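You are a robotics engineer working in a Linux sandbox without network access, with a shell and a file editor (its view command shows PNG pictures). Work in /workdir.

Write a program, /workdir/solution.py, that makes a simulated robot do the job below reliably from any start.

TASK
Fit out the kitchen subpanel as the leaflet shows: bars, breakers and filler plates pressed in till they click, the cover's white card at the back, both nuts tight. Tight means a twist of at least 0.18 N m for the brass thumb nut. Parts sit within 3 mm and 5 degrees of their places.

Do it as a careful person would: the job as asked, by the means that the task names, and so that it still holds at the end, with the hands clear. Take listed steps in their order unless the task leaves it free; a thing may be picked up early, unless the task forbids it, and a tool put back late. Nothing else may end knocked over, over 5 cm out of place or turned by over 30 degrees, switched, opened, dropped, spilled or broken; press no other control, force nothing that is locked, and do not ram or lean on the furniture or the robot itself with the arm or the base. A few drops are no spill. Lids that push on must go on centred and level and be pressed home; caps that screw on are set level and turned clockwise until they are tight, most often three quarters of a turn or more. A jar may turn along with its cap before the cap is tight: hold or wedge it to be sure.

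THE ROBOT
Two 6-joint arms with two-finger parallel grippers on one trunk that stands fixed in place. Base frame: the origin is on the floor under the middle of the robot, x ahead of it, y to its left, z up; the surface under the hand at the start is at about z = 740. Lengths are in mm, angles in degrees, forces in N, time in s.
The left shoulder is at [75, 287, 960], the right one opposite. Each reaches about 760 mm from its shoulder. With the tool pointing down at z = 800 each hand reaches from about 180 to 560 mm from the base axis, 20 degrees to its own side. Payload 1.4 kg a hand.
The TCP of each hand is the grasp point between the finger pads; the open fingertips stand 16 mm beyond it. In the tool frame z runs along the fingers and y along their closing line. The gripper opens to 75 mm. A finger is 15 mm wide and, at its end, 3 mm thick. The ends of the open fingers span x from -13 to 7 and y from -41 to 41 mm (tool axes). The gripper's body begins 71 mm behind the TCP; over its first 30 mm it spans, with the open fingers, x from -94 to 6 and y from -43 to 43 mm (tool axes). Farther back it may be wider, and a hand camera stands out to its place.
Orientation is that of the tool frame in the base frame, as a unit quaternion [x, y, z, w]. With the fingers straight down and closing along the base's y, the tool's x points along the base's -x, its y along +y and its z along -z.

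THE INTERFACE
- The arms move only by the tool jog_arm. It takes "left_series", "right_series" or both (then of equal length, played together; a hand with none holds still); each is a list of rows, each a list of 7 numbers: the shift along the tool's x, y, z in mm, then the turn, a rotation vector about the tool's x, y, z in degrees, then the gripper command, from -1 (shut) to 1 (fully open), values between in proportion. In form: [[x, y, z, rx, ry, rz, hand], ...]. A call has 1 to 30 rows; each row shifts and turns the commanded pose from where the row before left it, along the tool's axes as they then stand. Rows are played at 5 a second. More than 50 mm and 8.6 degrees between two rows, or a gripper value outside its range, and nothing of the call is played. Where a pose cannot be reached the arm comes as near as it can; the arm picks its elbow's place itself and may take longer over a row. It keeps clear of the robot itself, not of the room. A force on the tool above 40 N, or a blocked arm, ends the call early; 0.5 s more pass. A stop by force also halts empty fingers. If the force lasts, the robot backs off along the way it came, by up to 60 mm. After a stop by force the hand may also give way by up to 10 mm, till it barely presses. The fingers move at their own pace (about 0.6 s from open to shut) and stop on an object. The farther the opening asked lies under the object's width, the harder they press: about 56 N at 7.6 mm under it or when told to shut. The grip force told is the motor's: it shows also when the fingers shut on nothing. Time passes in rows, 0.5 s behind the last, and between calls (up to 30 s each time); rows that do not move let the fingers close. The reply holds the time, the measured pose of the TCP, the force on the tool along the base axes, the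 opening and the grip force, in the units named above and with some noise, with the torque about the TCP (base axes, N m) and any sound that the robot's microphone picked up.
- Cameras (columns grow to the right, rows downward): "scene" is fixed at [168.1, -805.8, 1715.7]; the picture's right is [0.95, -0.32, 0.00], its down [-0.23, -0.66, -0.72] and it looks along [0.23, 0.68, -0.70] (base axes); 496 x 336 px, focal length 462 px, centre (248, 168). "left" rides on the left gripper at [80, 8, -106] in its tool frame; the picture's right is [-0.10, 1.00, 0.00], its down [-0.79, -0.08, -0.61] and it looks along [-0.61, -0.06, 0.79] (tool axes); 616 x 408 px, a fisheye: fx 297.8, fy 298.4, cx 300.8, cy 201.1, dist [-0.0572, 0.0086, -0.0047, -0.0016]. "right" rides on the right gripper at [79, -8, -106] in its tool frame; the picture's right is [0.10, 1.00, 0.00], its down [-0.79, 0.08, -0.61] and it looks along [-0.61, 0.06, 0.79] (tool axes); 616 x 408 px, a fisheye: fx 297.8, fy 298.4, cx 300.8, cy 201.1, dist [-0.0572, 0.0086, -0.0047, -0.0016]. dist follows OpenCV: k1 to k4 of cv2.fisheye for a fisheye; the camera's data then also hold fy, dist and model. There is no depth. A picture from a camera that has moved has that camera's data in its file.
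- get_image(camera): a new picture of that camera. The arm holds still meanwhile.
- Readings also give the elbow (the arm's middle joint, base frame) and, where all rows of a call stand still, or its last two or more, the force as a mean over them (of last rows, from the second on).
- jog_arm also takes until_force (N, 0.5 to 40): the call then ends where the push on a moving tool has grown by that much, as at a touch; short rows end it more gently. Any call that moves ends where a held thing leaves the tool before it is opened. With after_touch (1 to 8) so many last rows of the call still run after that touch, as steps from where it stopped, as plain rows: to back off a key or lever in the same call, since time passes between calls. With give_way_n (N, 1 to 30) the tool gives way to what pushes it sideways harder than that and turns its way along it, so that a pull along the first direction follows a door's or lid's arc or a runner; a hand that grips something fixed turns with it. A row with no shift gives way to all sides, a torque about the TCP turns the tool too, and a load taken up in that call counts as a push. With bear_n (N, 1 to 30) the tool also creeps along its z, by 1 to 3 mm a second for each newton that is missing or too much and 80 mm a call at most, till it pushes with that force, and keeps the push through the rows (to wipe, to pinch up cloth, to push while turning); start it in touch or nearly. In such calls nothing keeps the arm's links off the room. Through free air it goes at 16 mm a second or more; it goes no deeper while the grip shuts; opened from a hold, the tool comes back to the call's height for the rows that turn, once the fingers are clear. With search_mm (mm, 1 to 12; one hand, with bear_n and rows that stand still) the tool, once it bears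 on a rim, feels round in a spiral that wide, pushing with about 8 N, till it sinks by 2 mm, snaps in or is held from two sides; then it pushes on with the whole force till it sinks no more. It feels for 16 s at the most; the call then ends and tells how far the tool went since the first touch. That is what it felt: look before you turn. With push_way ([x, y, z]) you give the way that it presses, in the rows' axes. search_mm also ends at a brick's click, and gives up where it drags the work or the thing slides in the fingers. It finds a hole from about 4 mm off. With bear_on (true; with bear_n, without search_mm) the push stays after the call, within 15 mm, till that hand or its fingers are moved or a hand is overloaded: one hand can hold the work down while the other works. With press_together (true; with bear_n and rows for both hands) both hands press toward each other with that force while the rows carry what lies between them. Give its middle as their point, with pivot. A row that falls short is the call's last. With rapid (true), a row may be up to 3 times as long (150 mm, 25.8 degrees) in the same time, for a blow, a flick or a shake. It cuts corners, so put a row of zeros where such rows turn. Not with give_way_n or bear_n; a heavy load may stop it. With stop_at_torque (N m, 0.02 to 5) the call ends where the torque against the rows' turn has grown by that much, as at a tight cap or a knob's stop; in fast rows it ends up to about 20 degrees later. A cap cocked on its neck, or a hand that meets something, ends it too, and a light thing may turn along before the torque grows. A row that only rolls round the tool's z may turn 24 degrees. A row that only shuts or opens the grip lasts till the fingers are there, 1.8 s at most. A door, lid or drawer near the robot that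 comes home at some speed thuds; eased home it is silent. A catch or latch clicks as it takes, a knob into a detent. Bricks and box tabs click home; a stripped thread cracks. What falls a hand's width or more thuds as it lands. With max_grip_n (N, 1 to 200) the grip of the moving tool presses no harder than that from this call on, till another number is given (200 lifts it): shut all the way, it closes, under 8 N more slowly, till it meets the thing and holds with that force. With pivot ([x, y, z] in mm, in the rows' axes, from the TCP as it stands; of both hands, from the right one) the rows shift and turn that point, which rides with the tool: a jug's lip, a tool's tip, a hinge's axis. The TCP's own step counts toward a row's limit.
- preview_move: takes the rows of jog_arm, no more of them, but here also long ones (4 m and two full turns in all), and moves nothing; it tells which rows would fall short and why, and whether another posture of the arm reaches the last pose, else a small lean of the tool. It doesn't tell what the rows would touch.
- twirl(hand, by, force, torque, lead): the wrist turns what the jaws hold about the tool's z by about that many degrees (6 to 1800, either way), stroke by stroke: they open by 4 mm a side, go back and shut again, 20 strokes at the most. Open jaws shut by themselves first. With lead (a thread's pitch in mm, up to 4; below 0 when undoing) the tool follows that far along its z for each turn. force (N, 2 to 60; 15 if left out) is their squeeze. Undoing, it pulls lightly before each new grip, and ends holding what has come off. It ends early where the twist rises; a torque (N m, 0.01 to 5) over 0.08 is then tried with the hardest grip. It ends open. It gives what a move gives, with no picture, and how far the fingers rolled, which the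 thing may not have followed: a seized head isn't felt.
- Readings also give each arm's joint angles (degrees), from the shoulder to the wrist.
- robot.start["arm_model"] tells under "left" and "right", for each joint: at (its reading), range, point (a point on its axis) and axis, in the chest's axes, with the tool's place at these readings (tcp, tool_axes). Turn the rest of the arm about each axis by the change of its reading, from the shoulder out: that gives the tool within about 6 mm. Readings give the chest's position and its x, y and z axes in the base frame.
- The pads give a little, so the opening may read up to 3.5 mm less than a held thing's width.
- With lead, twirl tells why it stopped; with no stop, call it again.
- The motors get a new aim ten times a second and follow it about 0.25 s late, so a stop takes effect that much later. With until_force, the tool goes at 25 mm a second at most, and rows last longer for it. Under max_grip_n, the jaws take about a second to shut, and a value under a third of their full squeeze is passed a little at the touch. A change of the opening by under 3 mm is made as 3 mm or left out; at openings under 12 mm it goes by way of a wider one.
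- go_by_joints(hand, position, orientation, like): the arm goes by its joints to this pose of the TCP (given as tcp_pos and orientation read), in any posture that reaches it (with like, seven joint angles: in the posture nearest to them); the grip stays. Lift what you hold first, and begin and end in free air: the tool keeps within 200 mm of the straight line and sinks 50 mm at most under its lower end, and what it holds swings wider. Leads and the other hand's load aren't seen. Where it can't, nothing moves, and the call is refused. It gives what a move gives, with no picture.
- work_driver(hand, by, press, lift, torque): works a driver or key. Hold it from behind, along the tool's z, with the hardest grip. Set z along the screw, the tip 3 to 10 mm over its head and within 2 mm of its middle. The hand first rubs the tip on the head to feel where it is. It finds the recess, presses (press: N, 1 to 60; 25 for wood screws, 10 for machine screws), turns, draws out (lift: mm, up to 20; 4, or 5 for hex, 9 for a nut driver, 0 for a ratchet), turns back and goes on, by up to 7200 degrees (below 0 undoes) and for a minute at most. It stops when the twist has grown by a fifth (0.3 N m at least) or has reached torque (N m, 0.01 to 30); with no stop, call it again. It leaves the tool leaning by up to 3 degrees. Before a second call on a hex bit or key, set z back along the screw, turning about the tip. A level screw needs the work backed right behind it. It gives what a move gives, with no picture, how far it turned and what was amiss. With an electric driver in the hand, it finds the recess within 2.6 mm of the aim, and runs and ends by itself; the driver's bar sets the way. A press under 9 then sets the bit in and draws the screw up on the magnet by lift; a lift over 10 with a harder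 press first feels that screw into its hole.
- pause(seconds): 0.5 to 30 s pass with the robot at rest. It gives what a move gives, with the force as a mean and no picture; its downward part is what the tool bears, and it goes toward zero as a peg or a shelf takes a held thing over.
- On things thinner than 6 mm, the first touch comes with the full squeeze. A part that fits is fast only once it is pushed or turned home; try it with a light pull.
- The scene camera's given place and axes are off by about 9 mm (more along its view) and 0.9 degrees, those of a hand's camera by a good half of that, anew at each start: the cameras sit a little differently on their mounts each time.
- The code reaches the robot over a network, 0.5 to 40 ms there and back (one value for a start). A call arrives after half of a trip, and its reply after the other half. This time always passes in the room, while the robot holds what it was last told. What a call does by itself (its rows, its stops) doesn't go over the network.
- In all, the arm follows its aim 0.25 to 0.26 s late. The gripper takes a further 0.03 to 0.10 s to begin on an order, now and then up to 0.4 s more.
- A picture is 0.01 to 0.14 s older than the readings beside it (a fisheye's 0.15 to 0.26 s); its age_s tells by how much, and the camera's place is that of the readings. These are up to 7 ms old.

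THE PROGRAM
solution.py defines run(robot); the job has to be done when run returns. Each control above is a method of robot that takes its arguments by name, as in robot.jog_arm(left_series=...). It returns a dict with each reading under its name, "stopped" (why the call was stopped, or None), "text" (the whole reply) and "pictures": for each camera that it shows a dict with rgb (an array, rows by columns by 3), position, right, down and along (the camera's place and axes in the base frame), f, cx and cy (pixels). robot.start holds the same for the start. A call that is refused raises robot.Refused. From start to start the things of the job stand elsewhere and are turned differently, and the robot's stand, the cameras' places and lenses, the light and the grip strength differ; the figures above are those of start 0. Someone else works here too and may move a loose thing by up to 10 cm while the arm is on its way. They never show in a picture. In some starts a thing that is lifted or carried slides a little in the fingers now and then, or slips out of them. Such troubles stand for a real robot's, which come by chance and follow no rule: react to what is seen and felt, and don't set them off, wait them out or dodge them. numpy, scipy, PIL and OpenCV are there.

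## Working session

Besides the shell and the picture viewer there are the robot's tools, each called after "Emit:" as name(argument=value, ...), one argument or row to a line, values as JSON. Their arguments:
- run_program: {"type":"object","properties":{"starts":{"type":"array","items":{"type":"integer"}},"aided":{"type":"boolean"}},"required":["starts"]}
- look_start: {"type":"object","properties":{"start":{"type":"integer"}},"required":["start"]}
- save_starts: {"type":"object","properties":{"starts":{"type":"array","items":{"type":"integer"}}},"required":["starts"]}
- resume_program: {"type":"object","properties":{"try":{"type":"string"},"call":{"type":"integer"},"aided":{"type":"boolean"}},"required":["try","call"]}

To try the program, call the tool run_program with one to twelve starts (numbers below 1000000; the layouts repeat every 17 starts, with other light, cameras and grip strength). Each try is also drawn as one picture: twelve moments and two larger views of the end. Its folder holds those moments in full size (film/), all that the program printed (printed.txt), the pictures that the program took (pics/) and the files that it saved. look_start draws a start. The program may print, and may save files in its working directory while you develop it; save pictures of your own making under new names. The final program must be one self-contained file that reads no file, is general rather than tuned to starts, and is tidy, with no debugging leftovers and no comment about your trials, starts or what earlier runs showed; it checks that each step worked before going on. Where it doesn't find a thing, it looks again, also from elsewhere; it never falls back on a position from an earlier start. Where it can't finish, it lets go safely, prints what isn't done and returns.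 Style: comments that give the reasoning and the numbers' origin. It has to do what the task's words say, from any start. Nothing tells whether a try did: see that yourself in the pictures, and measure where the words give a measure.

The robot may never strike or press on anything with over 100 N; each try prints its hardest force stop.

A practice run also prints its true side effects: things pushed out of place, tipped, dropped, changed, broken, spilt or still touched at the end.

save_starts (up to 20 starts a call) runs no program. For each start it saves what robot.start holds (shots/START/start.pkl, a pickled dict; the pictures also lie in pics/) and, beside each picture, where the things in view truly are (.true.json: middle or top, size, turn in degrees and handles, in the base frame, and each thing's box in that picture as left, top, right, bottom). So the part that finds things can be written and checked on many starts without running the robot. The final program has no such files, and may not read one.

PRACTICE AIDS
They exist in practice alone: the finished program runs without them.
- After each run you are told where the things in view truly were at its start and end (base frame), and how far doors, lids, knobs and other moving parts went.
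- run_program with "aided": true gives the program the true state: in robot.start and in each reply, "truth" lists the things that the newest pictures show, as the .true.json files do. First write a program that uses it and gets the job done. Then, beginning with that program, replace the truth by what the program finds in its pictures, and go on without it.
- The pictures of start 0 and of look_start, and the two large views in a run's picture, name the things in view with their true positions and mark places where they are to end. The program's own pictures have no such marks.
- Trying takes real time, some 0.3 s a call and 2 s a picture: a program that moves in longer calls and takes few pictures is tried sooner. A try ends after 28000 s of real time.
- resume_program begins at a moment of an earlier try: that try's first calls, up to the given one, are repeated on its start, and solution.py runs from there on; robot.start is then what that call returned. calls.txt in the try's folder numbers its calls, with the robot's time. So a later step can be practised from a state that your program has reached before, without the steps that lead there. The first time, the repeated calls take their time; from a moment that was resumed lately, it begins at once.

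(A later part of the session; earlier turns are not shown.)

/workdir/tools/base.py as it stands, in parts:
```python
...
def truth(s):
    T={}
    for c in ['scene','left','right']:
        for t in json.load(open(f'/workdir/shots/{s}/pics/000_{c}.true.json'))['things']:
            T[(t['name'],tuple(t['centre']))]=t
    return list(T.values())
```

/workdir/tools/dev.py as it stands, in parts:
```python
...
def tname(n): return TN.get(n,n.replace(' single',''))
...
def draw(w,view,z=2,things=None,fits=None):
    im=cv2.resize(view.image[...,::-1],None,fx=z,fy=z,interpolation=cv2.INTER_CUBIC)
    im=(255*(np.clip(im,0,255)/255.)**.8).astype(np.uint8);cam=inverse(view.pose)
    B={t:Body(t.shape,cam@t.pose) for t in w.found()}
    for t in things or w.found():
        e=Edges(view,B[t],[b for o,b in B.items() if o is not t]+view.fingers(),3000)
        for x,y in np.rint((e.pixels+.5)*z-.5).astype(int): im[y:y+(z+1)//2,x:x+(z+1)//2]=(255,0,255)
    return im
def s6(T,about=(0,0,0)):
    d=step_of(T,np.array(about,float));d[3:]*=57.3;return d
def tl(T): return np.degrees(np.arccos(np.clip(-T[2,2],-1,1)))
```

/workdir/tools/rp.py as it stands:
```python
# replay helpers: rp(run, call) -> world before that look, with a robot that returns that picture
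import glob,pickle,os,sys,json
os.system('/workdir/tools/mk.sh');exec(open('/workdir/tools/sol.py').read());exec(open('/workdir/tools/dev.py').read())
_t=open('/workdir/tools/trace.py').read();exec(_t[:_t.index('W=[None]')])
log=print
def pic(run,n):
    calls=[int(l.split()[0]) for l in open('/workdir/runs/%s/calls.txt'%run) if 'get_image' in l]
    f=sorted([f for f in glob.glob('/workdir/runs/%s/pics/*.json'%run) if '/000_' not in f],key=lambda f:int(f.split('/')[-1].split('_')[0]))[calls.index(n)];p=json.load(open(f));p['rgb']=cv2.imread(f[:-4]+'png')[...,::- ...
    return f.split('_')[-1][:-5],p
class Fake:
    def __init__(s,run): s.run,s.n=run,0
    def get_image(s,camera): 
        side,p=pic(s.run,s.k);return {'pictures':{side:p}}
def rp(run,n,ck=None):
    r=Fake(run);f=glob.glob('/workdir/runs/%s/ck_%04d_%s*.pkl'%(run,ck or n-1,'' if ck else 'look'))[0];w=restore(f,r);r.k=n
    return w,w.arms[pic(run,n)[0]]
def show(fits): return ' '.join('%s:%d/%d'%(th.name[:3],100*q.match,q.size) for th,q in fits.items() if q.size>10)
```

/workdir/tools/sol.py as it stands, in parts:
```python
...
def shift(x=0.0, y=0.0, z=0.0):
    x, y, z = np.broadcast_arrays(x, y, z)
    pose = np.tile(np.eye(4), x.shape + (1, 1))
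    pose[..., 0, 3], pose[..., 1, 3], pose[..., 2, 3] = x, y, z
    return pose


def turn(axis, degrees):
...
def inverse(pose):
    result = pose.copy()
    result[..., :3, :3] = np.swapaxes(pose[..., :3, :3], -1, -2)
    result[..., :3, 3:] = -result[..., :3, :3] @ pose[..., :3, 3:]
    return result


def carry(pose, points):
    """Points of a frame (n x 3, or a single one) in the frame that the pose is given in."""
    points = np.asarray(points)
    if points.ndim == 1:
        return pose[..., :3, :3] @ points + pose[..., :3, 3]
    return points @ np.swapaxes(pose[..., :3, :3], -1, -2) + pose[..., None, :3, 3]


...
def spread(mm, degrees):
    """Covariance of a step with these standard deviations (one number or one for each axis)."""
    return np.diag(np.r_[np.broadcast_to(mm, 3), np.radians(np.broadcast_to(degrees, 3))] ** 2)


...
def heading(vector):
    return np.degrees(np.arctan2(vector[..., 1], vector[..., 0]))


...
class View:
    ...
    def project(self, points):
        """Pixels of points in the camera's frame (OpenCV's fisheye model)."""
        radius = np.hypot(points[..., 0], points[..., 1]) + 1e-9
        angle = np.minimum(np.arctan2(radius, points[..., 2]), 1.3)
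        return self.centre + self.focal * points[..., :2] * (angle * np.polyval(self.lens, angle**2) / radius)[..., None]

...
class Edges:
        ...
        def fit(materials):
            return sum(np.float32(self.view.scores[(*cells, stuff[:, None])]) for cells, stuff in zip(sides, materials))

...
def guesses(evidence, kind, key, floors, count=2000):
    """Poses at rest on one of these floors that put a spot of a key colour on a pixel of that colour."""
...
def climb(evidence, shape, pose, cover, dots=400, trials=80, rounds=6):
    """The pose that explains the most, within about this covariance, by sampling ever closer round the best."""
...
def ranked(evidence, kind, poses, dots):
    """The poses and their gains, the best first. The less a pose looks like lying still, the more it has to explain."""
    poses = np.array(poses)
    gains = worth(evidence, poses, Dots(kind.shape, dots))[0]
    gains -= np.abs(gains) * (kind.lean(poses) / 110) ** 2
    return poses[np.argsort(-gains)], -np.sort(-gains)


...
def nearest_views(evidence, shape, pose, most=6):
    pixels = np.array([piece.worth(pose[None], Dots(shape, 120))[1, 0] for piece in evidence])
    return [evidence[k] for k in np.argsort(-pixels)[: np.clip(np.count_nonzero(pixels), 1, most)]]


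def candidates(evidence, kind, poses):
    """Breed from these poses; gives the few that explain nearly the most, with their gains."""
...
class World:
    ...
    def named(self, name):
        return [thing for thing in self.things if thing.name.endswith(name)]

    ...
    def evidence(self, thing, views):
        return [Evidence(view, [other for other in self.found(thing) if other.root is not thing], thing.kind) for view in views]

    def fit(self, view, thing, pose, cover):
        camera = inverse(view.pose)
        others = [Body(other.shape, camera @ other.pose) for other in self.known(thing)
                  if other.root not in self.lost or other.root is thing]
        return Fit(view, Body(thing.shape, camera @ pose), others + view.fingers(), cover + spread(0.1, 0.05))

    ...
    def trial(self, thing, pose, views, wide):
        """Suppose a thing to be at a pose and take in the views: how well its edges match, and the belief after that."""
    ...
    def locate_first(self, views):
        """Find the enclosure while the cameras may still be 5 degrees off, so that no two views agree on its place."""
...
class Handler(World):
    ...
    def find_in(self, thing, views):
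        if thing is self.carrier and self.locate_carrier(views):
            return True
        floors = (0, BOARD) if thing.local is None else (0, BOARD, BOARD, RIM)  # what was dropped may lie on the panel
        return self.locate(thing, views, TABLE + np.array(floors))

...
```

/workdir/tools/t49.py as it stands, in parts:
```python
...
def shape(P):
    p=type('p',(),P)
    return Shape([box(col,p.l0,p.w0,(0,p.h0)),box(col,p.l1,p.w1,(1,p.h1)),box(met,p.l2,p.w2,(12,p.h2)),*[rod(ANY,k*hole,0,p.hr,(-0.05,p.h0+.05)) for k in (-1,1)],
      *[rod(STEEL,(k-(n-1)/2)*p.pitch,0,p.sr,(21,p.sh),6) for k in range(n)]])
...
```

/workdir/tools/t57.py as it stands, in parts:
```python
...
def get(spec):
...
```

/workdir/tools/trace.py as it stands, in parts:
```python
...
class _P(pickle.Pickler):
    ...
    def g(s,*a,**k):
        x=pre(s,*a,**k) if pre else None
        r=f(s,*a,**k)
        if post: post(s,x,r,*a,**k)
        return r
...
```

```bash
cd /workdir; cat src/40_vision.py; sed -n 1,100p src/20_shapes.py
```

```text
# ---------------------------------------------------------------------------------------------
# Pictures
# ---------------------------------------------------------------------------------------------

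# A colour is told by ln(red / green), ln(blue / green) and ln(brightness), less the bench top's,
# which takes out the camera's tint and exposure. These are the materials' means, measured so.
COLOURS = np.array([
    [0, 0, 0], [0, 0, -0.05], [-0.04, 0.06, 0.05], [-0.05, 0.17, -1.1], [-0.11, 0.23, -0.28], [-0.09, 0.19, 0.17],
    [-0.06, 0.16, -0.25], [0.4, -0.15, -0.65], [0.12, -0.38, -0.38], [0.75, 0.12, -0.72], [-0.55, -0.23, -0.76],
    [-0.4, 0.66, -0.55], [0.06, -0.9, -0.38],
])
IN_SHADE = np.array([{WHITE: GREY, GREY: BLACK, STEEL: BLACK}.get(stuff, stuff) for stuff in range(len(COLOURS))])
BENCH_COLOUR = np.array([0.13, -0.24, 5.0])  # its usual value, where the estimate starts
GRIPPER_OUTLINE = np.array([(110, 285), (500, 285), (500, 350), (450, 408), (160, 408), (110, 350)])  # in pixels


def colour_features(image):
    logs = np.log(image + 8)
    return np.dstack([logs[..., 0] - logs[..., 1], logs[..., 2] - logs[..., 1], logs.mean(-1)])


def material_scores(features):
    """Per pixel and material, the log likelihood less that of the likeliest material."""
    scores = np.zeros(features.shape[:2] + (len(COLOURS),), np.float32)
    warm = np.array([0.035, -0.05, -0.2])  # shade is lit by the wood, so it is darker and warmer
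    for material in range(WOOD, len(COLOURS)):
        pale = np.append(COLOURS[material, :2] - COLOURS[GREY, :2], 0) * 0.2  # gloss and print wash a colour out
        cover = np.diag([0.03, 0.03, 0.3]) ** 2 + np.outer(warm, warm) + np.outer(pale, pale)
        whiten = np.linalg.inv(np.linalg.cholesky(cover))
        off = cv2.transform(features, np.c_[whiten, -whiten @ COLOURS[material]].astype(np.float32))
        squares = cv2.transform(off * off, np.ones((1, 3), np.float32))
        scores[..., material] = np.log(np.linalg.det(whiten)) - 5 * np.log1p(squares / 7)  # Student's t
    scores[..., 1:] -= scores[..., 1:].max(-1, keepdims=True)
    scores[..., STEEL] = np.maximum(scores[..., STEEL], scores[..., [WHITE, WOOD]].max(-1) - 1)  # it glints, or mirrors the bench
    return np.maximum(scores, -6).astype(np.float16)


class View:
    """One picture of a hand camera, with what the arm read when it was taken."""

    def __init__(self, picture, arm):
        self.arm, self.opening = arm, arm.opening
        axes = Rotation.from_matrix(np.array([picture["right"], picture["down"], picture["along"]]).T).as_matrix()
        self.read = make_pose(axes, picture["position"]) @ inverse(arm.given_mount)
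        self.angles = joint_angles(arm.base, self.read)
        self.focal, self.centre = np.float32([[picture["f"], picture["fy"]], [picture["cx"], picture["cy"]]])
        self.lens = np.float32([*picture["dist"][::-1], 1])
        self.image = cv2.GaussianBlur(picture["rgb"].astype(np.float32), (0, 0), 0.6)
        rows, columns = np.indices(self.image.shape[:2])
        clear = (np.hypot(columns - self.centre[0], rows - self.centre[1]) < 290).astype(np.uint8)  # the image circle
        cv2.fillPoly(clear, [GRIPPER_OUTLINE.astype(np.int32)], 0)
        self.clear = cv2.erode(clear, np.ones((7, 7), np.uint8), borderValue=0) > 0
        features = colour_features(self.image)
        arm.learn_bench_colour(features[self.clear][::7])
        self.scores = material_scores(features - arm.bench_colour.astype(np.float32))

    @property
    def pose(self):
        return self.arm.true_pose(self.read) @ self.arm.mount

    def grid(self):
        """Rays through every other pixel."""
        rows, columns = self.clear.shape
        return np.float32(self.rays(np.mgrid[0.5:columns:2, 0.5:rows:2].T.reshape(-1, 2)))

    def fingers(self):
        """The fingers in the camera's frame."""
        return [Body(shape, inverse(self.arm.mount) @ pose) for shape, pose in finger_poses(self.opening)]

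    def project(self, points):
        """Pixels of points in the camera's frame (OpenCV's fisheye model)."""
        radius = np.hypot(points[..., 0], points[..., 1]) + 1e-9
        angle = np.minimum(np.arctan2(radius, points[..., 2]), 1.3)
        return self.centre + self.focal * points[..., :2] * (angle * np.polyval(self.lens, angle**2) / radius)[..., None]

    def rays(self, pixels):
        flat = (pixels - self.centre) / self.focal
        angle = radius = np.linalg.norm(flat, axis=-1, keepdims=True) + 1e-9
        for _ in range(6):
            angle = np.minimum(radius / np.polyval(self.lens, angle**2), 1.3)
        return np.concatenate([flat / radius * np.sin(angle), np.cos(angle)], -1)

    def cells(self, pixels):
        """Row and column indices of pixels, kept inside the picture."""
        cells = np.clip(np.rint(pixels).astype(int), 0, np.array(self.clear.shape[::-1]) - 1)
        return cells[..., 1], cells[..., 0]


class Edges:
    """The points on a body's edges that a view should show, with the materials on either side.

    The body and the others, which hide it or lie behind it, are given in the camera's frame.
    """

    def __init__(self, view, body, others, most=400):
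        shape, rotation = body.shape, body.pose[:3, :3]
        points = carry(body.pose, shape.points)
        facing = np.einsum("nki,ni->nk", shape.normals @ rotation.T, points) < 0
        smooth = facing.all(1) & (np.einsum("ni,ni->n", *shape.normals.transpose(1, 0, 2)) > 0.6)
        pixels = view.project(points)
        chosen = np.flatnonzero(facing.any(1) & ~smooth & view.clear[view.cells(pixels)])
        chosen = np.random.default_rng(0).permutation(chosen)[: 2 * most]
        points, pixels, depth = points[chosen], pixels[chosen], np.linalg.norm(points[chosen], axis=1)
        run = view.project(points + shape.tangents[chosen] @ rotation.T) - pixels
        across = unit(run[:, ::-1] * (-1, 1))
        # Rays just beside the edge tell whether it shows; those 2 px off, whether another edge blurs it.
        beside = view.rays(pixels + np.array([-2.2, -0.4, 0.4, 2.2])[:, None, None] * across)
        hit, index, material, normal = (
            values.reshape(4, len(chosen), *values.shape[1:])
            for values in cast(np.zeros(3), beside.reshape(-1, 3), [body, *others])
        )
        alike = (material[1:] == material[:-1]) & (index[1:] == index[:-1])
        alike &= (np.sum(normal[1:] * normal[:-1], -1) > 0.6) | (index[1:] < 0)
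        shown = ((index[1:3] == 0) & (np.abs(hit[1:3] - depth) < 4)).any(0) & (hit[1:3].min(0) > depth - 4)
        shown &= ~alike[1] | (np.abs(hit[1] - hit[2]) > 5)
        shown &= np.linalg.norm(run, axis=1) * depth / view.focal[0] > 0.3  # not seen end on
        self.view, self.samples, self.pixels, self.across = view, chosen[shown], pixels[shown], across[shown]
        self.materials, self.depth, points = material[1:3, shown], depth[shown], points[shown]
        self.trust = np.where((alike[0] & alike[2])[shown], 1.0, 0.35)
        self.trust *= np.where(self.materials[0] == self.materials[1], 0.4, 1.0)  # told by shading alone
        self.line = np.unique(shape.ends[self.samples] @ (10000, 1), return_inverse=True)[1]
        # Pixels across the edge for each mm of shift and radian of turn round the body's middle.
        self.pull = np.stack([((view.project(points + 0.01 * axis) - self.pixels) * self.across).sum(1)
                              for axis in rotation.T], 1) / 0.01
        self.jacobian = np.hstack([self.pull, np.cross(shape.points[self.samples] - shape.middle, self.pull)])

    def scan(self, reach):
        """Offsets across the edges, every half pixel, how edge-like (0 to 1) each is, and its exact place."""
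        offsets = np.arange(-reach - 1, reach + 1.1, 0.5)
        line = self.pixels[:, None] + offsets[:, None] * self.across[:, None]
        along = self.across[:, None, ::-1] * (-1, 1)
        colours = sum(cv2.remap(self.view.image, (line + k * along).astype(np.float32), None, cv2.INTER_LINEAR,
                                borderMode=cv2.BORDER_REPLICATE) for k in (-1, 0, 1)) / 3
        slope = np.linalg.norm(colours[:, 2:] - colours[:, :-2], axis=2)
        before, slope, after = slope[:, :-2], slope[:, 1:-1], slope[:, 2:]
        offsets, line = offsets[2:-2], line[:, 2:-2]
        places = offsets + 0.25 * (before - after) / np.minimum(before - 2 * slope + after, -1e-6)
        strength = slope**2 / (slope**2 + 50) * ((slope >= before) & (slope > after))  # grain gives slopes up to 4
        sides = [self.view.cells(line + side * self.across[:, None]) for side in (-2, 2)]

        def fit(materials):
            return sum(np.float32(self.view.scores[(*cells, stuff[:, None])]) for cells, stuff in zip(sides, materials))

        shaded = np.where(self.depth < 220, IN_SHADE[self.materials], self.materials)  # so near, the hand's shadow may fall
        right, wrong = (np.maximum(fit(self.materials[::way]), fit(shaded[::way]) - 0.5) for way in (1, -1))
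        strength *= np.exp(0.17 * right + 0.3 * np.clip(right - wrong, -3, 0))
        return offsets, strength, places


def search_step(jacobian, trust, offsets, strength, cover):
    """The step that lays the most edge points on edges, by sampling ever closer round the best."""
    random = np.random.default_rng(1)
    root, weight = np.linalg.cholesky(cover), trust * min(0.5, 120 / trust.sum())
    pixels, centre, scatter = jacobian @ root, np.zeros(6), 1.4 * np.eye(6)
    for _ in range(7):
        blur = max(0.7, 0.25 * np.sqrt(np.mean(np.sum((pixels @ scatter) ** 2, 1))))
        table = blur_peaks(strength, blur)
        trials = centre + random.standard_normal((500, 6)) @ scatter.T
        trials[0] = centre
        columns = np.clip(np.rint((trials @ pixels.T - offsets[0]) * 2).astype(int), 0, len(offsets) - 1)
        worth = table[np.arange(len(trust)), columns] @ weight - 0.25 * np.sum(trials**2, 1)
        best = trials[np.argsort(-worth)[:20]]
        centre, scatter = best.mean(0), np.linalg.cholesky(1.5 * np.cov(best.T) + 1e-6 * np.eye(6))
    return root @ centre


def blur_peaks(strength, blur):
    """Each peak widened to a tent of its own height, falling to nothing over about 2.5 blurs."""
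    table, fall = strength.copy(), np.exp(-0.35 / blur)
    for k in range(1, table.shape[1]):
        np.maximum(table[:, k], fall * table[:, k - 1], out=table[:, k])
        np.maximum(table[:, -k - 1], fall * table[:, -k], out=table[:, -k - 1])
    return table


class Fit:
    """A body laid onto the edges of a picture, starting from a pose whose error has a known covariance.

    step is the correction in the body's frame; information and pull are the normal equations that
    the picture adds; match is the share of the expected edges that were found, and size their number.
    """

    def __init__(self, view, body, others, cover, sift=None):
        self.step, self.match, self.size = np.zeros(6), 0.0, 0.0
        self.information, self.pull = np.zeros((6, 6)), np.zeros(6)
        stiffness, doubt = np.linalg.inv(cover), cover
        for _ in range(4):
            edges = Edges(view, Body(body.shape, body.pose @ nudge(self.step, body.shape.middle)), others)
            if sift:
                edges.trust *= sift(edges)
            if edges.trust.sum() < 4:
                self.match = self.size = 0.0
                return
            scatter = np.sqrt(np.einsum("ni,ij,nj->n", edges.jacobian, doubt, edges.jacobian))
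            offsets, strength, places = edges.scan(int(np.clip(3 * np.percentile(scatter, 80) + 2, 4, 26)))
            step = np.zeros(6)
            if np.percentile(scatter, 80) > 1.0:
                step = search_step(edges.jacobian, edges.trust, offsets, strength, doubt)
            step = self.refine(edges, strength, places, step, stiffness)
            self.step = step_of(nudge(self.step) @ nudge(step))
            self.edges = edges
            if np.percentile(np.abs(edges.jacobian @ step), 90) < 1.0:
                break
            doubt = np.linalg.inv(stiffness + self.information / 30)
        self.surprise = self.step @ stiffness @ self.step

    def refine(self, edges, strength, places, step, stiffness):
        jacobian, rows = edges.jacobian, np.arange(len(strength))
        # The points of one edge share its error (0.2 px, and 0.2 mm in the model), so an edge counts as two.
        variance = 0.2**2 + (0.2 * edges.view.focal[0] / edges.depth) ** 2
        for width in (1.6, 1.2, 0.9, 0.7, 0.6, 0.6):
            off = places - (jacobian @ step)[:, None]
            nearest = (strength / (1 + (off / width / 1.5) ** 2)).argmax(1)
            found, off = strength[rows, nearest], off[rows, nearest]
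            weight = edges.trust * found / (1 + (off / width) ** 2) ** 2
            weight /= 0.3**2 + variance * np.bincount(edges.line, weight)[edges.line] / 2
            self.information = jacobian.T @ (jacobian * weight[:, None])
            self.pull = jacobian.T @ (weight * off) + self.information @ (self.step + step)
            step = np.linalg.solve(self.information + stiffness, self.pull) - self.step
        self.size = edges.trust.sum()
        self.match = edges.trust @ (found / (1 + (off / 1.2) ** 4)) / self.size
        self.off, self.weight = off, weight
        return step


# ---------------------------------------------------------------------------------------------
# Shapes: unions of convex solids, used for drawing expected edges and for clearance checks
# ---------------------------------------------------------------------------------------------

ANY, WOOD, PLY, BLACK, GREY, WHITE, STEEL, COPPER, BRASS, RED, GREEN, BLUE, YELLOW = range(13)


def box(material, *spans):
    """A box from three spans; a single number a stands for -a to a."""
    spans = [(-span, span) if np.isscalar(span) else span for span in spans]
    return material, np.array(list(itertools.product(*spans)), float)


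def rod(material, x, y, radius, heights, sides=8):
    angles = (np.arange(sides) + 0.5) * 2 * np.pi / sides
    radius = radius * 2 / (1 + np.cos(np.pi / sides))  # so that the polygon's mean radius is the circle's
    return material, np.array([(x + radius * np.cos(a), y + radius * np.sin(a), z) for z in heights for a in angles])


class Shape:
    """Solids' face planes, and points every few mm along those of their edges that lie on the outside."""

    def __init__(self, solids, pitch=2.0):
        self.solids = [corners for _, corners in solids]
        self.corners = np.vstack(self.solids)
        self.materials = np.array([material for material, _ in solids])
        planes, samples, first, self.faces = [], [], 0, []
        for material, corners in solids:
            hull = ConvexHull(corners)
            self.faces += [(material, corners[three], plane[:3]) for three, plane in zip(hull.simplices, hull.equations)]
            planes.append(np.unique(np.round(hull.equations, 5) + 0.0, axis=0))
            for face, corner in itertools.product(range(len(hull.simplices)), range(3)):
                other = hull.neighbors[face, corner]
                normals = hull.equations[[face, other], :3]
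                if other > face and normals[0] @ normals[1] < 0.9999:
                    a, b = np.delete(hull.simplices[face], corner)
                    length = np.linalg.norm(corners[a] - corners[b])
                    count = max(1, int(length / (pitch if length < 80 else 2 * pitch)))
                    samples += [(first + a, first + b, (k + 0.5) / count, *normals.ravel()) for k in range(count)]
            first += len(corners)
        self.planes = np.vstack(planes).astype(np.float32)
        self.plane_solid = np.repeat(np.arange(len(solids)), [len(p) for p in planes])
        self.first_plane = np.searchsorted(self.plane_solid, np.arange(len(solids)))
        samples = np.array(samples)
        self.ends, self.along = samples[:, :2].astype(int), samples[:, 2:3]
        starts, ends = self.corners[self.ends.T]
        points = starts + self.along * (ends - starts)
        outside = self.distance(points) > -0.03
        self.ends, self.along = self.ends[outside], self.along[outside]
        self.points, self.tangents = points[outside], unit(ends - starts)[outside]
        self.normals = samples[outside, 3:].reshape(-1, 2, 3)
        self.low, self.high = self.corners.min(0), self.corners.max(0)
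        self.middle = (self.low + self.high) / 2
        self.radius = np.linalg.norm(self.corners - self.middle, axis=1).max()

    def distance(self, points):
        """Signed distance of points from the shape (on the short side near its edges)."""
        heights = self.planes[:, :3] @ points.T.astype(np.float32) + self.planes[:, 3:]
        return np.maximum.reduceat(heights, self.first_plane).min(0)

    def cast(self, origin, rays):
        """Depth, material and normal where rays from one origin first meet the shape."""
        slope = self.planes[:, :3] @ rays.T.astype(np.float32)
        slope[slope == 0] = 1e-9
        depth = -(self.planes @ np.append(origin, 1).astype(np.float32))[:, None] / slope
        entry = np.where(slope < 0, depth, np.float32(-1e9))
        near = np.maximum.reduceat(entry, self.first_plane)
        far = np.minimum.reduceat(np.where(slope > 0, depth, np.float32(1e9)), self.first_plane)
        near[(near > far) | (near < 0)] = np.inf
        solid = near.argmin(0)
        face = np.where(self.plane_solid[:, None] == solid, entry, np.float32(-2e9)).argmax(0)
        return near.min(0), self.materials[solid], self.planes[face, :3]


class Body:
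    """A shape at a pose."""

    def __init__(self, shape, pose):
        self.shape, self.pose = shape, pose


def cast(origin, rays, bodies):
    """Depth, index of the body, material and normal of the first hit of each ray."""
    depth, index = np.full(len(rays), 1e6), np.full(len(rays), -1)
    material, normal = np.full(len(rays), ANY), np.zeros((len(rays), 3))
    for number, body in enumerate(bodies):
        pose = body.pose
        middle = carry(pose, body.shape.middle) - origin
        tangent = middle @ middle - body.shape.radius**2
        near = np.arange(len(rays)) if tangent < 0 else np.flatnonzero(rays @ middle > np.sqrt(tangent))
        for first in range(0, len(near), 3000):  # in batches, which keeps the arrays small
            some = near[first:first + 3000]
            hit, stuff, facing = body.shape.cast(carry(inverse(pose), origin), rays[some] @ pose[:3, :3])
            nearer = hit < depth[some]
            some = some[nearer]
            depth[some], index[some], material[some] = hit[nearer], number, stuff[nearer]
            normal[some] = facing[nearer] @ pose[:3, :3].T
    return depth, index, material, normal
```

```bash
cd /workdir/tools; cat > t58.py <<'E'
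# t58.py run : survey replay, details for the neutral bar
exec(open('t57.py').read().split("if __name__")[0])
spec=sys.argv[1];k,w,V=get(spec);w.locate_first(V)
for th in w.things:
    if th.name=='neutral bar': break
    if th in w.lost: w.find_in(th,V)
tr=truth(k);g=w.named('green breaker')[0];off=(g.middle-[t for t in tr if tname(t['name'])==g.name][0]['centre'])*(1,1,0)
t=[t for t in tr if tname(t['name'])==th.name][0];print(t['centre'],t['yaw'],t['tilt'],off)
P=shift(*(t['centre']+off)[:2],749)@turn(Z,t['yaw']+2)
ev=w.evidence(th,V);kind=th.kind
P2=climb(nearest_views(ev,kind.shape,P),kind.shape,P,kind.slack/4)
print('true',ranked(ev,kind,[P],1200)[1],ranked(ev,kind,[P2],1200)[1],s6(inverse(P)@P2,kind.shape.middle))
near=[p.view for p in nearest_views(ev,kind.shape,P,7)]
for Q in (P,P2):
    T=w.trial(th,Q,near,kind.slack/4);print('trial',T.match,T.size)
poses=np.vstack([guesses(ev,kind,key,(740,749)) for key in kind.keys])
for _ in range(3):
    op=candidates(ev,kind,poses)
    for p,gn in op:
        T=w.trial(th,p,[q.view for q in nearest_views(ev,kind.shape,op[0][0],7)],kind.slack/4);print(carry(p,kind.shape.middle),heading(p[:3,0]),180-tl(p),gn,T.match,T.size)
    m=carry(op[0][0],kind.shape.middle);poses=poses[np.linalg.norm(carry(poses,kind.shape.middle)-m,axis=1)>kind.shape.radius];print()
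th.local=P2;w.lost.discard(th);ims=[]
for v in near[:6]:
    c=v.project(carry(inverse(v.pose),th.middle)).astype(int)
    for im in (cv2.resize(v.image[...,::-1],None,fx=3,fy=3,interpolation=cv2.INTER_CUBIC).clip(0,255).astype(np.uint8),draw(w,v,3,[th])):
        im=cv2.copyMakeBorder(im,200,200,200,200,0);ims.append(im[3*c[1]+200-160:3*c[1]+200+160,3*c[0]+200-160:3*c[0]+200+160])
    print(w.fit(v,th,P2,spread(1,1)).match,w.fit(v,th,P2,spread(1,1)).size)
cv2.imwrite('../v/a.png',np.vstack([np.hstack(ims[i:i+4]) for i in range(0,12,4)]))
E
time python3 t58.py 030_start30
```

```text
[580.0, -18.0, 761.0] -90.0 0 [15.   5.1  0. ]
true [773.6] [840.4] [1.3 0.5 0.1 6.7 2.8 0.9]
trial 0.5411171161384161 442.35
trial 0.531777545311501 435.95
[137.1 308.5 731. ] -87.65744937030492 82.32331132522141 2882.2205 0.25235628554725376 551.74

[ 500.3 -596.6  756.4] 46.12980639483987 98.24385795415425 2366.3147 0.23522525517871645 500.76
[ 493.7 -607.8  756.2] 68.0889062508698 114.97907206385355 2221.2249 0.22777537631317532 357.55

[137.3 368.8 734.1] -93.3366881700438 88.9179927212875 2685.1755 0.23275563365649035 549.31
[141.1 362.7 747.5] 85.41815656565272 14.822234405085368 2484.0415 0.23247861479444495 431.2

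0.4412168142824301 110.28999999999999
0.615606862703778 117.72
0.7003739174581977 78.92999999999999
0.17887044710508837 75.80000000000001
0.3715429144126485 20.060000000000002
0.759739459957109 21.03
real	0m36.245s
user	1m1.587s
sys	0m0.472s
```

```bash
cd /workdir; sed -n '/INSTALL cover/,$p' runs/030_start17/log.txt | grep -v "^    turned" | cut -c1-230 | sed -n '/INSTALL nut/,$p' | head -190 | grep -v "look.*l d0.[0-9]/0.[0-9] *[a-z:0-9/ ]*$"
```

```text
INSTALL nut [550 t842 c196] 398MB
  plan 0.7s nut [ 566. -201.  757.] yaw-94 tilt3 right fam0 tilt9>10 skew0 [380.  57. 797.] up1.0
  take [550 t842 c198]
    look 553 r d0.8/0.2  
    look 555 r d1.2/0.1 nut:1/38 
 SETBACK [555 t854 c198] the nut isn't where it was
 RECOVER [555 t854 c198] ['nut']
    look 558 r d1.4/0.3  
    look 560 r d1.6/0.1 enc:82/46 
    look 562 r d1.5/0.1 enc:90/66 
   choose True nut [ 590. -127.  756.] yaw-50 tilt0
  plan 0.6s nut [ 590. -127.  756.] yaw-50 tilt0 right fam4 tilt30>30 skew0 [390.  40. 797.] up1.0
  take [562 t865 c202]
    look 564 r d1.7/0.1 enc:78/79 
    look 566 r d1.3/0.2 enc:82/81 
    down [-1.7 -0.9 -0.3 -0.1 -0.2 -0.1] [-1. -1. -0.]
    look 573 r d2.0/0.3 enc:78/62 nut:65/43 hand[-0.5 -0.3  3.1  0.7 -1.3 -0. ]
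  took True w25.2/25.2 [ 0.7  0.3 -2.6  0.7 -1.1 -0.4]
  plan 0.5s nut [ 584. -130.  847.] yaw-45 tilt1 right fam-1 tilt29>29 skew0 [390.  40. 796.] up1.0
  set_down [573 t882 c205]
    look 575 r d2.6/0.2 enc:75/42 nut:60/43 hand[-0.2 -0.9  0.5 -1.9  1.1  0. ]
    look 577 r d2.4/0.1 enc:70/43 nut:58/41 hand[-0.1  0.3 -0.1 -0.1 -0.  -0. ]
    down [-3.2 -0.6 -1.3  0.  -0.5 -0.1] [-2. -2.  3.]
    look 586 r d2.3/0.3 enc:74/42 
  lies nut [390.  43. 805.] yaw20 tilt0 [ 1.6  2.7  0.2 -0.1  0.2 -4.8]
  plan 0.0s nut [390.  43. 805.] yaw20 tilt0 left fam1 tilt0>0 skew0 FINAL
  take [586 t899 c208]
    look 589 l d1.6/0.3 enc:50/21 
    look 591 l d1.3/0.2 enc:63/24 
    look 593 l d2.2/0.2 enc:59/27 
    down [-0.6 -0.7  1.8  0.  -0.3 -0. ] [-0. -0.  0.]
    look 600 l d1.7/0.3 nut:67/36 hand[ 0.  -0.  -0.6  0.4 -1.5 -0. ]
  took True w25.2/25.2 [ 0.5  0.  -1.2 -0.   1.8  0. ]
  plan 0.0s nut [389.  46. 851.] yaw13 tilt2 left fam-1 tilt1>2 skew0 FINAL
  insert [600 t923 c211] tilt2
    look 603 l d2.9/0.4 nut:58/36 hand[ 0.   0.   0.   0.   0.6 -0. ] rel[ 4.2 -1.3 54.8  0.5  0.  -0.6] F[ 1.  0. -1.] TRUE[ 3.1 -2.8 51. ] 60.0/1
    look 606 l d1.2/0.2 nut:60/32 hand[-0.  -0.1 -0.1 -0.1  0.2  0. ] rel[-1.6  1.4 32.2  0.7  0.6  0.3] F[-0. -0.  0.] TRUE[-1.4  1.7 29. ] 61.0/2
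    look 608 l d0.7/0.1 nut:59/32 hand[ 0.   0.   0.1  0.  -0.4 -0. ] rel[ 0.4 -1.8 25.9 -0.2 -0.3 -0. ] F[ 0.  0. -0.] TRUE[-1.1 -1.3 23. ] 60.0/1
    look 610 l d1.1/0.1 nut:58/32 hand[ 0.1  0.   0.1  0.1 -0.1  0. ] rel[-0.  -1.1 22.6 -0.1 -0.4  0.1] F[-1. -0. -1.] TRUE[-1.2 -0.3 19. ] 60.0/1
    look 612 l d1.2/0.1 nut:54/32 hand[ 0.2  0.1  0.2 -0.1 -0.2 -0. ] rel[ 1.1  0.5  8.5 -0.  -0.7  0. ] F[-1.  0.  9.] TRUE[-0.2 -0.2  5. ] 60.0/0
    look 617 l d1.4/0.2  
  stroke left 28 tilt20 z23.0
    look 619 l d2.8/0.3  
    down [-0.1 -1.2  0.2 -0.1  0.   0.3] [-0.  1.  0.]
    look 627 l d1.4/0.2  
    look 632 l d1.8/0.4 nut:38/33 
    look 638 l d1.6/0.3  
    look 644 l d1.4/0.3 nut:43/33 
    look 650 l d1.0/0.3 nut:45/33 
    look 656 l d1.0/0.1 nut:49/33 
    look 680 l d1.1/0.1  
      ! 684 stopped in row 23 (left hand): the torque grew by the amount asked; the commanded pose is now the measured one 
    look 686 l d2.6/0.4 nut:49/32 
      ! 689 stopped in row 3 (left hand): the torque grew by the amount asked; the commanded pose is now the measured one 
    look 691 l d1.3/0.3  
INSTALL nut [691 t1132 c220] 398MB
  plan 0.0s nut [ 567. -250.  756.] yaw-20 tilt2 right fam4 tilt29>30 skew0 FINAL
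  take [691 t1132 c221]
    look 695 r d1.9/0.2 enc:75/34 yel:40/28 red:49/19 
    look 697 r d1.8/0.2 enc:79/34 
    look 699 r d1.6/0.1 enc:82/29 
    down [-0.3 -0.5 -0.4 -0.1 -0.1  0.2] [-2. -1.  1.]
    look 704 r d2.2/0.2 enc:82/36 nut:62/43 yel:40/22 hand[-0.1 -0.2  2.1  0.9 -0.7  0. ]
  took True w25.5/25.2 [-0.6  0.  -1.5  0.1 -1.1 -0.1]
  plan 0.0s nut [ 563. -251.  848.] yaw-17 tilt1 right fam-1 tilt30>29 skew0 FINAL
  insert [704 t1153 c225] tilt29
    look 706 r d1.6/0.2 enc:74/23 nut:65/44 hand[-0.4 -0.6  0.4 -0.3 -0.3  0. ] rel[ 1.8  0.2 61.7  0.1 -1.2  0.3] F[-3. -2. -1.] TRUE[-1.1  3.  61. ] 1.0/1
    look 709 r d1.9/0.1 enc:67/31 nut:68/43 hand[ 0.   0.1 -0.  -0.3  0.1 -0. ] rel[-0.4 -2.6 23.1 -1.1 -0.2 -0.3] F[ 2.  3. -1.] TRUE[ 1.2  0.3 22. ] 1.0/2
    look 711 r d1.4/0.1 enc:71/25 nut:67/42 hand[ 0.1  0.  -0.1  0.4 -0.4 -0. ] rel[-0.7  1.2 21.   0.5 -0.4 -0. ] F[ 2.  1. -1.] TRUE[-2.9  0.9 20. ] 1.0/1
    look 713 r d0.9/0.1 enc:70/26 nut:68/43 hand[-0.1 -0.1  0.1 -0.2  0.2  0. ] rel[-0.2  1.3 22.   0.3  0.2  0. ] F[-2. -1. -0.] TRUE[-3.   1.8 21. ] 1.0/2
    look 715 r d1.7/0.1 enc:77/20 nut:67/43 hand[ 0.   0.1 -0.1  0.1 -0.2 -0. ] rel[ 0.4  0.1 17.2  0.1 -0.2 -0.1] F[-1. -1. -1.] TRUE[-1.   2.1 16. ] 1.0/2
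    look 717 r d1.0/0.1 enc:80/23 nut:66/43 hand[-0.1  0.  -0.   0.  -0.1 -0. ] rel[ 0.4  0.3 12.8  0.7 -0.5 -0.1] F[-2. -1.  3.] TRUE[-1.   2.1 12. ] 1.0/1
    look 721 r d1.5/0.2 enc:67/22 nut:69/43 hand[-0.  -0.2  0.1 -0.4  0.4  0. ] rel[ 1.3  1.2 30.6  0.3 -0.1 -0.1] F[ 8.  6. -0.] TRUE[-2.1  2.9 27. ] 1.0/1
    look 723 r d2.9/0.1 enc:68/28 nut:68/43 hand[ 0.   0.1 -0.1  0.4 -0.2 -0. ] rel[-0.2 -0.9 23.   0.2 -0.1 -0.1] F[-1. -0. -1.] TRUE[ 0.1  1.2 22. ] 1.0/2
    look 725 r d0.8/0.1 enc:73/23 nut:66/43 hand[ 0.  -0.   0.  -0.4  0.1  0. ] rel[ 4.4  5.7 14.1  1.5 -1.1 -0.1] F[2. 2. 2.] TRUE[-5.5  6.6 13. ] 1.0/1
    look 729 r d2.1/0.2 enc:72/21 nut:70/43 hand[-0.  -0.1  0.1 -0.4  0.4  0. ] rel[ 0.9  0.3 27.3  0.1  0.1  0.1] F[ 2.  1. -2.] TRUE[-1.   2.1 26. ] 1.0/1
    look 731 r d1.8/0.1 enc:74/29 nut:69/43 hand[ 0.  -0.   0.  -0.  -0.1 -0. ] rel[-0.8 -2.5 22.  -0.3  0.2  0. ] F[ 2.  2. -1.] TRUE[ 1.2  0.3 21. ] 1.0/2
    look 733 r d1.4/0.1 enc:76/22 nut:71/43 hand[-0.   0.1 -0.  -0.   0.1 -0. ] rel[ 0.9  0.  25.7  0.2 -0.   0. ] F[-3. -1. -2.] TRUE[-1.   2.1 25. ] 1.0/1
    look 735 r d1.2/0.1 enc:70/23 nut:66/42 hand[ 0.1  0.2 -0.1 -0.5  0.5 -0. ] rel[ 7.   7.7  8.1  1.8 -1.  -0.1] F[2. 1. 2.] TRUE[-6.8  9.5  7. ] 1.0/1
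    look 739 r d2.6/0.2 enc:75/22 nut:65/43 hand[-0.  -0.  -0.1  0.6 -0.3  0. ] rel[ 2.5  0.5 24.8  1.1 -0.6 -0.1] F[ 1.  1. -0.] TRUE[-1.2  4.  24. ] 1.0/1
    look 741 r d2.1/0.2 enc:72/20 nut:64/43 hand[ 0.1  0.2 -0.  -0.1  0.  -0. ] rel[ 1.2  0.5 24.5  0.3 -0.1 -0.1] F[-0.  0.  0.] TRUE[-1.   2.1 24. ] 1.0/2
    follow nut
    look 743 r d1.5/0.1 enc:67/22 nut:78/44 hand[-1.2 -3.   1.8 -3.5  1.9  0. ] rel[-1.1 -1.  24.2 -3.5  1.9  0.2] F[-2. -1. -0.] TRUE[-3.   1.8 22. ] 1.0/2
    look 745 r d2.0/0.1 enc:80/23 nut:71/42 hand[ 0.1  0.2  0.1 -0.7  0.2  0. ] rel[ 0.   1.8 15.6 -1.4  0.3  0.1] F[1. 0. 0.] TRUE[-5.1  2.6 13. ] 1.0/1
    look 747 r d1.0/0.2 enc:74/26 bla:49/25 nut:64/42 hand[-0.   0.2 -0.1  0.1  0.4 -0. ] rel[ 2.4  7.1 10.   1.5 -0.9 -0.2] F[1. 1. 3.] TRUE[-9.4  6.2  8. ] 1.0/4
    look 751 r d2.2/0.2 enc:65/24 nut:66/41 hand[-0.1 -0.6  0.3 -0.  -0.2 -0. ] rel[-1.1  2.1 32.   0.4 -0.5  0.2] F[-1. -0. -0.] TRUE[-6.   2.5 30. ] 1.0/2
    look 753 r d2.0/0.1 enc:78/22 nut:69/44 hand[ 0.1  0.1 -0.1 -0.  -0.1  0. ] rel[ 0.9  0.5 26.1  0.2 -0.1  0.2] F[-0. -1. -0.] TRUE[-3.2  3.8 24. ] 1.0/2
    look 755 r d1.5/0.1 enc:78/24 bla:49/26 nut:67/41 hand[ 0.   0.3 -0.  -0.3  0.5 -0. ] rel[ 5.9  7.   9.7  1.1 -0.4  0.1] F[0. 1. 3.] TRUE[-7.9 10.4  8. ] 1.0/2
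    look 759 r d2.8/0.1 enc:70/27 nut:66/44 hand[-0.  -0.3  0.1 -0.1 -0.2  0. ] rel[ 0.1 -3.2 22.8  0.2 -0.1 -0. ] F[2. 1. 0.] TRUE[ 0.   2.2 21. ] 1.0/1
    look 761 r d2.3/0.2 enc:73/25 nut:67/43 hand[-0.1 -0.2  0.1  0.   0.1 -0. ] rel[ 1.6 -0.2 27.2  0.4 -0.5 -0.1] F[4. 0. 1.] TRUE[-2.3  4.9 25. ] 1.0/2
    look 763 r d1.8/0.0 enc:73/21 nut:69/44 hand[ 0.2  0.4 -0.2 -0.2 -0.   0. ] rel[-1.4  1.4 21.1 -0.5 -0.  -0.1] F[ 1.  0. -0.] TRUE[-4.9  1.6 19. ] 1.0/1
    look 765 r d2.3/0.2 enc:82/24 bla:49/24 nut:68/42 hand[ 0.  -0.1  0.1 -1.2  0.1  0. ] rel[-3.   1.2 15.3 -1.1  0.2  0.2] F[2. 1. 0.] TRUE[-4.7 -0.4 13. ] 1.0/1
    look 768 r d2.2/0.2 enc:66/28 nut:65/43 hand[-0.2 -0.3  0.2  0.9  0.  -0. ] rel[-2.6 -2.5 27.2  0.8  0.2  0.2] F[ 1.  0. -0.] TRUE[-1.8 -0.  25. ] 1.0/2
    look 770 r d2.1/0.1 enc:72/28 nut:65/43 hand[ 0.   0.1 -0.1 -0.1  0.1 -0. ] rel[ 0.5 -0.4 29.7  0.7 -0.2 -0.4] F[-1. -1. -1.] TRUE[-3.1  2.8 28. ] 1.0/2
    look 772 r d2.4/0.1 enc:73/23 nut:62/44 hand[-0.1 -0.1  0.  -0.  -0.   0. ] rel[-0.3 -1.9 25.7 -0.1  0.1 -0.1] F[-2. -1. -0.] TRUE[-2.  2. 24.] 1.0/1
    look 774 r d1.5/0.1 enc:77/26 nut:62/41 hand[ 0.1  0.3 -0.1 -0.3  0.1 -0. ] rel[ 3.8  6.3  9.7  1.4 -1.1 -0.1] F[ 1. -0.  4.] TRUE[-7.7  8.4  8. ] 1.0/2
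 SETBACK [776 t1231 c245] it doesn't go home
  plan 0.7s nut [522.  45. 833.] yaw-21 tilt1 right fam-1 tilt37>36 skew0 [474.  55. 797.] up1.0
  set_down [776 t1231 c247]
    look 779 r d2.7/0.2 enc:78/21 nut:71/44 hand[-0.3 -0.6  0.2  0.2  0.1  0. ]
    look 781 r d1.9/0.3 enc:76/22 nut:70/43 hand[ 0.   0.1  0.   0.1  0.1 -0. ]
    down [-4.6 -0.4 -1.5  0.2 -1.  -0. ] [1. 2. 4.]
    look 790 r d2.3/0.1 enc:70/23 
  lies nut [478.  59. 805.] yaw-13 tilt0 [ 3.3  4.2  0.2  0.   0.1 -5.1]
  plan 0.0s nut [478.  59. 805.] yaw-13 tilt0 left fam6 tilt10>10 skew0 FINAL
  take [790 t1247 c249]
    look 793 l d2.2/0.4  
    look 795 l d1.9/0.1 enc:42/46 
    down [-0.4 -0.2 -0.2  0.   0.1 -0.1] [-0. -0.  1.]
    look 800 l d0.8/0.2 enc:31/30 nut:49/37 hand[ 0.  -0.2  0.6 -0.6  0.2  0. ]
  took True w25.5/25.2 [ 0.7 -0.  -0.4 -0.2  0.6 -0. ]
  plan 0.0s nut [475.  60. 854.] yaw-12 tilt1 left fam-1 tilt10>9 skew0 FINAL
  insert [800 t1264 c251] tilt9
    look 802 l d2.3/0.1 enc:59/45 nut:58/37 hand[-0.   0.2 -0.1 -0.5  0.3  0. ] rel[-0.7  2.5 54.8 -0.4  0.7  0.1] F[-5.  2. -3.] TRUE[-2.6 -1.1 55. ] 20.0/1
    look 805 l d1.9/0.2 enc:75/42 nut:54/35 hand[ 0. -0.  0.  0. -0.  0.] rel[-3.8  0.1 22.6  0.4  0.9 -0.1] F[ 3. -1.  0.] TRUE[-0.3 -3.9 23. ] 20.0/2
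    look 807 l d0.5/0.1 enc:68/40 nut:53/35 hand[ 0.2  0.3 -0.6  0.1 -0.1  0. ] rel[ 1.9 -0.8 21.   0.1 -0.6  0.2] F[ 3.  0. -1.] TRUE[ 1.   2.3 22. ] 21.0/2
    look 809 l d0.6/0.1 enc:70/44 nut:55/36 hand[ 0.1 -0.3  0.5 -0.2  0.   0. ] rel[ 0.  -1.9 20.5 -0.5 -0.3 -0.2] F[-1. -0. -1.] TRUE[ 2.2  0.4 21. ] 20.0/1
    look 811 l d0.6/0.1 enc:70/37 nut:55/36 hand[ 0.1 -0.3  0.3 -0.3 -0.1  0. ] rel[-0.1 -1.6 19.1 -0.7 -0.2  0.1] F[ 1. -1.  0.] TRUE[ 1.2  0.3 19. ] 20.0/1
    look 813 l d1.2/0.1 enc:71/40 nut:54/36 hand[-0.2  0.2 -0.2  0.2  0.1 -0. ] rel[-0.   1.2 17.7  0.5 -0.   0. ] F[-1.  1. -0.] TRUE[-0.8  0.1 18. ] 20.0/2
    look 815 l d1.2/0.2 enc:68/49 nut:56/34 hand[ 0.2  0.5 -0.9  0.  -0.1  0. ] rel[ 0.5  0.7  4.2 -0.1 -0.1  0.1] F[ 2. -1.  3.] TRUE[0.2 0.2 5. ] 21.0/0
    look 820 l d1.5/0.2 enc:66/32 
  stroke left 20 tilt20 z19.7
    look 822 l d5.0/0.5 enc:76/20 yel:39/61 
    look 824 l d1.8/0.4 enc:80/22 yel:43/59 
    look 826 l d2.4/0.4 enc:78/23 yel:42/56 
    down [ 0.7 -0.   0.7 -0.3  0.1  0.2] [ 3. -2.  0.]
    look 832 l d2.1/0.6  
    look 838 l d7.6/1.6  
    RETAKE
    look 846 l d15.1/2.5  
      ! 847 stopped in row 2 (left hand): the force on the tool passed its limit at 40 N (the readings are from after the stop); the commanded pose is now the measured one 
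 SETBACK [847 t1330 c260] stopped in row 2 (left hand): the force on the tool passed its limit at 40 N (the readings are from after the stop); the commanded pose is now the measured one
  stroke left 21 tilt40 z20.8
    follow cover
    look 850 l d4.7/0.6 enc:59/16 
    look 852 l d1.7/0.2 enc:77/20 bla:47/21 
    down [ 0.5  0.8  0.7 -0.1 -0.1  0. ] [ 1. -2. -1.]
    look 860 l d2.8/0.5 gre:42/40 
    look 866 l d3.1/0.3  
    look 872 l d2.2/0.1  
    look 878 l d3.2/0.3  
    look 884 l d2.6/0.3  
    look 890 l d2.0/0.2  
    look 896 l d1.5/0.2  
    look 920 l d1.1/0.1  
      ! 924 stopped in row 21 (left hand): the torque grew by the amount asked; the commanded pose is now the measured one 
      ! 929 stopped in row 2 (left hand): the torque grew by the amount asked; the commanded pose is now the measured one 
    look 931 l d7.5/0.7 enc:71/21 blu:43/29 red:31/20 nut:47/40 
INSTALL filler [931 t1512 c270] 398MB
  plan 0.1s filler [ 491. -209.  755.] yaw-91 tilt2 right fam0 tilt2>0 skew0 [345. -51. 747.] up1.0
  take [931 t1512 c270]
    look 935 r d1.7/0.2 enc:80/52 
    look 937 r d2.1/0.2  
    down [ 0.1  0.2  1.4 -0.2  0.1  0.1] [-2.  0.  0.]
    look 943 r d1.9/0.2 enc:83/51 fil:82/67 hand[-1.8 -0.   1.3 -0.2  0.1 -0.2]
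  took True w48.3/48.8 [-1.8  0.  -2.7 -0.2 -0.1  0.2]
  plan 0.1s filler [ 491. -209.  853.] yaw-92 tilt1 right fam-1 tilt1>0 skew0 [448. -50. 747.] up1.0
  set_down [943 t1533 c272]
    look 945 r d2.1/0.2 enc:59/34 fil:74/70 hand[0.1 0.1 0.3 0.3 0.8 0.6]
    look 947 r d1.5/0.0 enc:74/52 fil:47/69 hand[-0.2 -0.1 -0.4 -0.2  0.1 -0.4]
    down [-0.7  1.1 -1.7 -0.4 -0.1  0.1] [0. 0. 2.]
    look 956 r d1.6/0.2 enc:56/35 
  lies filler [448. -49. 755.] yaw155 tilt0 [ 0.7 -1.4  0.  -0.  -0.   0.6]
  plan 0.0s filler [448. -49. 755.] yaw155 tilt0 left fam0 tilt10>10 skew0 FINAL
  take [956 t1550 c274]
    look 959 l d3.0/0.5 enc:44/19 
    look 961 l d1.7/0.2 enc:83/64 
    look 963 l d2.1/0.3 enc:80/63 
    down [-3.  -1.  -3.4  0.2 -0.7 -0.1] [-1.  1.  1.]
    look 970 l d2.1/0.3 enc:35/16 fil:73/72 hand[-1.4 -0.1  2.6  0.2  1.   0.1]
  took True w48.3/48.8 [ 1.4  0.1  1.1  0.2 -0.3 -0.1]
  plan 0.0s filler [432. -36. 851.] yaw155 tilt0 left fam-1 tilt10>10 skew0 FINAL
  insert [970 t1572 c276] tilt10
    look 972 l d2.5/0.2 bla:42/31 fil:75/71 hand[0.1 0.1 0.1 0.2 0.4 0.1] rel[-3.8 -0.9 57.8 -0.   0.1  0.2] F[ 2. -1. -0.] TRUE[ 3.5  0.4 57.5] 0.0/1
    look 974 l d0.9/0.1 bla:47/37 red:49/42 fil:77/78 hand[ 0.1 -0.2  0.1 -0.3  0.  -0.1] rel[-0.1 -1.6 41.  -0.8  0.2 -0.4] F[-0.  0.  1.] TRUE[ 0.4  1.  41.5] 0.0/2
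    look 976 l d1.0/0.2 red:47/41 blu:1/21 fil:73/79 hand[-0.1  0.1 -0.1  0.  -0.1  0.1] rel[ 0.1  1.  25.1  0.1 -0.2  0.1] F[-1.  0.  1.] TRUE[-0.3 -1.  25.5] 0.0/1
    look 978 l d1.3/0.1 red:48/40 red:48/39 fil:71/36 hand[-0.2 -0.  -0.2 -0.1 -0.4 -0.2] rel[ 0.1 -1.4  0.6 -0.4 -0.6  0.2] F[ 1. -0.  7.] TRUE[-0.5  0.9  1.5] 0.0/2
      ! 980  heard: snap
    press 24 moved [-0.6 -1.4 -0.8] [-1.  1.  0.] True
    look 984 l d1.1/0.3 bla:47/35 
INSTALL filler [984 t1591 c279] 398MB
  plan 0.0s filler [ 490. -259.  755.] yaw89 tilt2 right fam0 tilt18>20 skew0 FINAL
```

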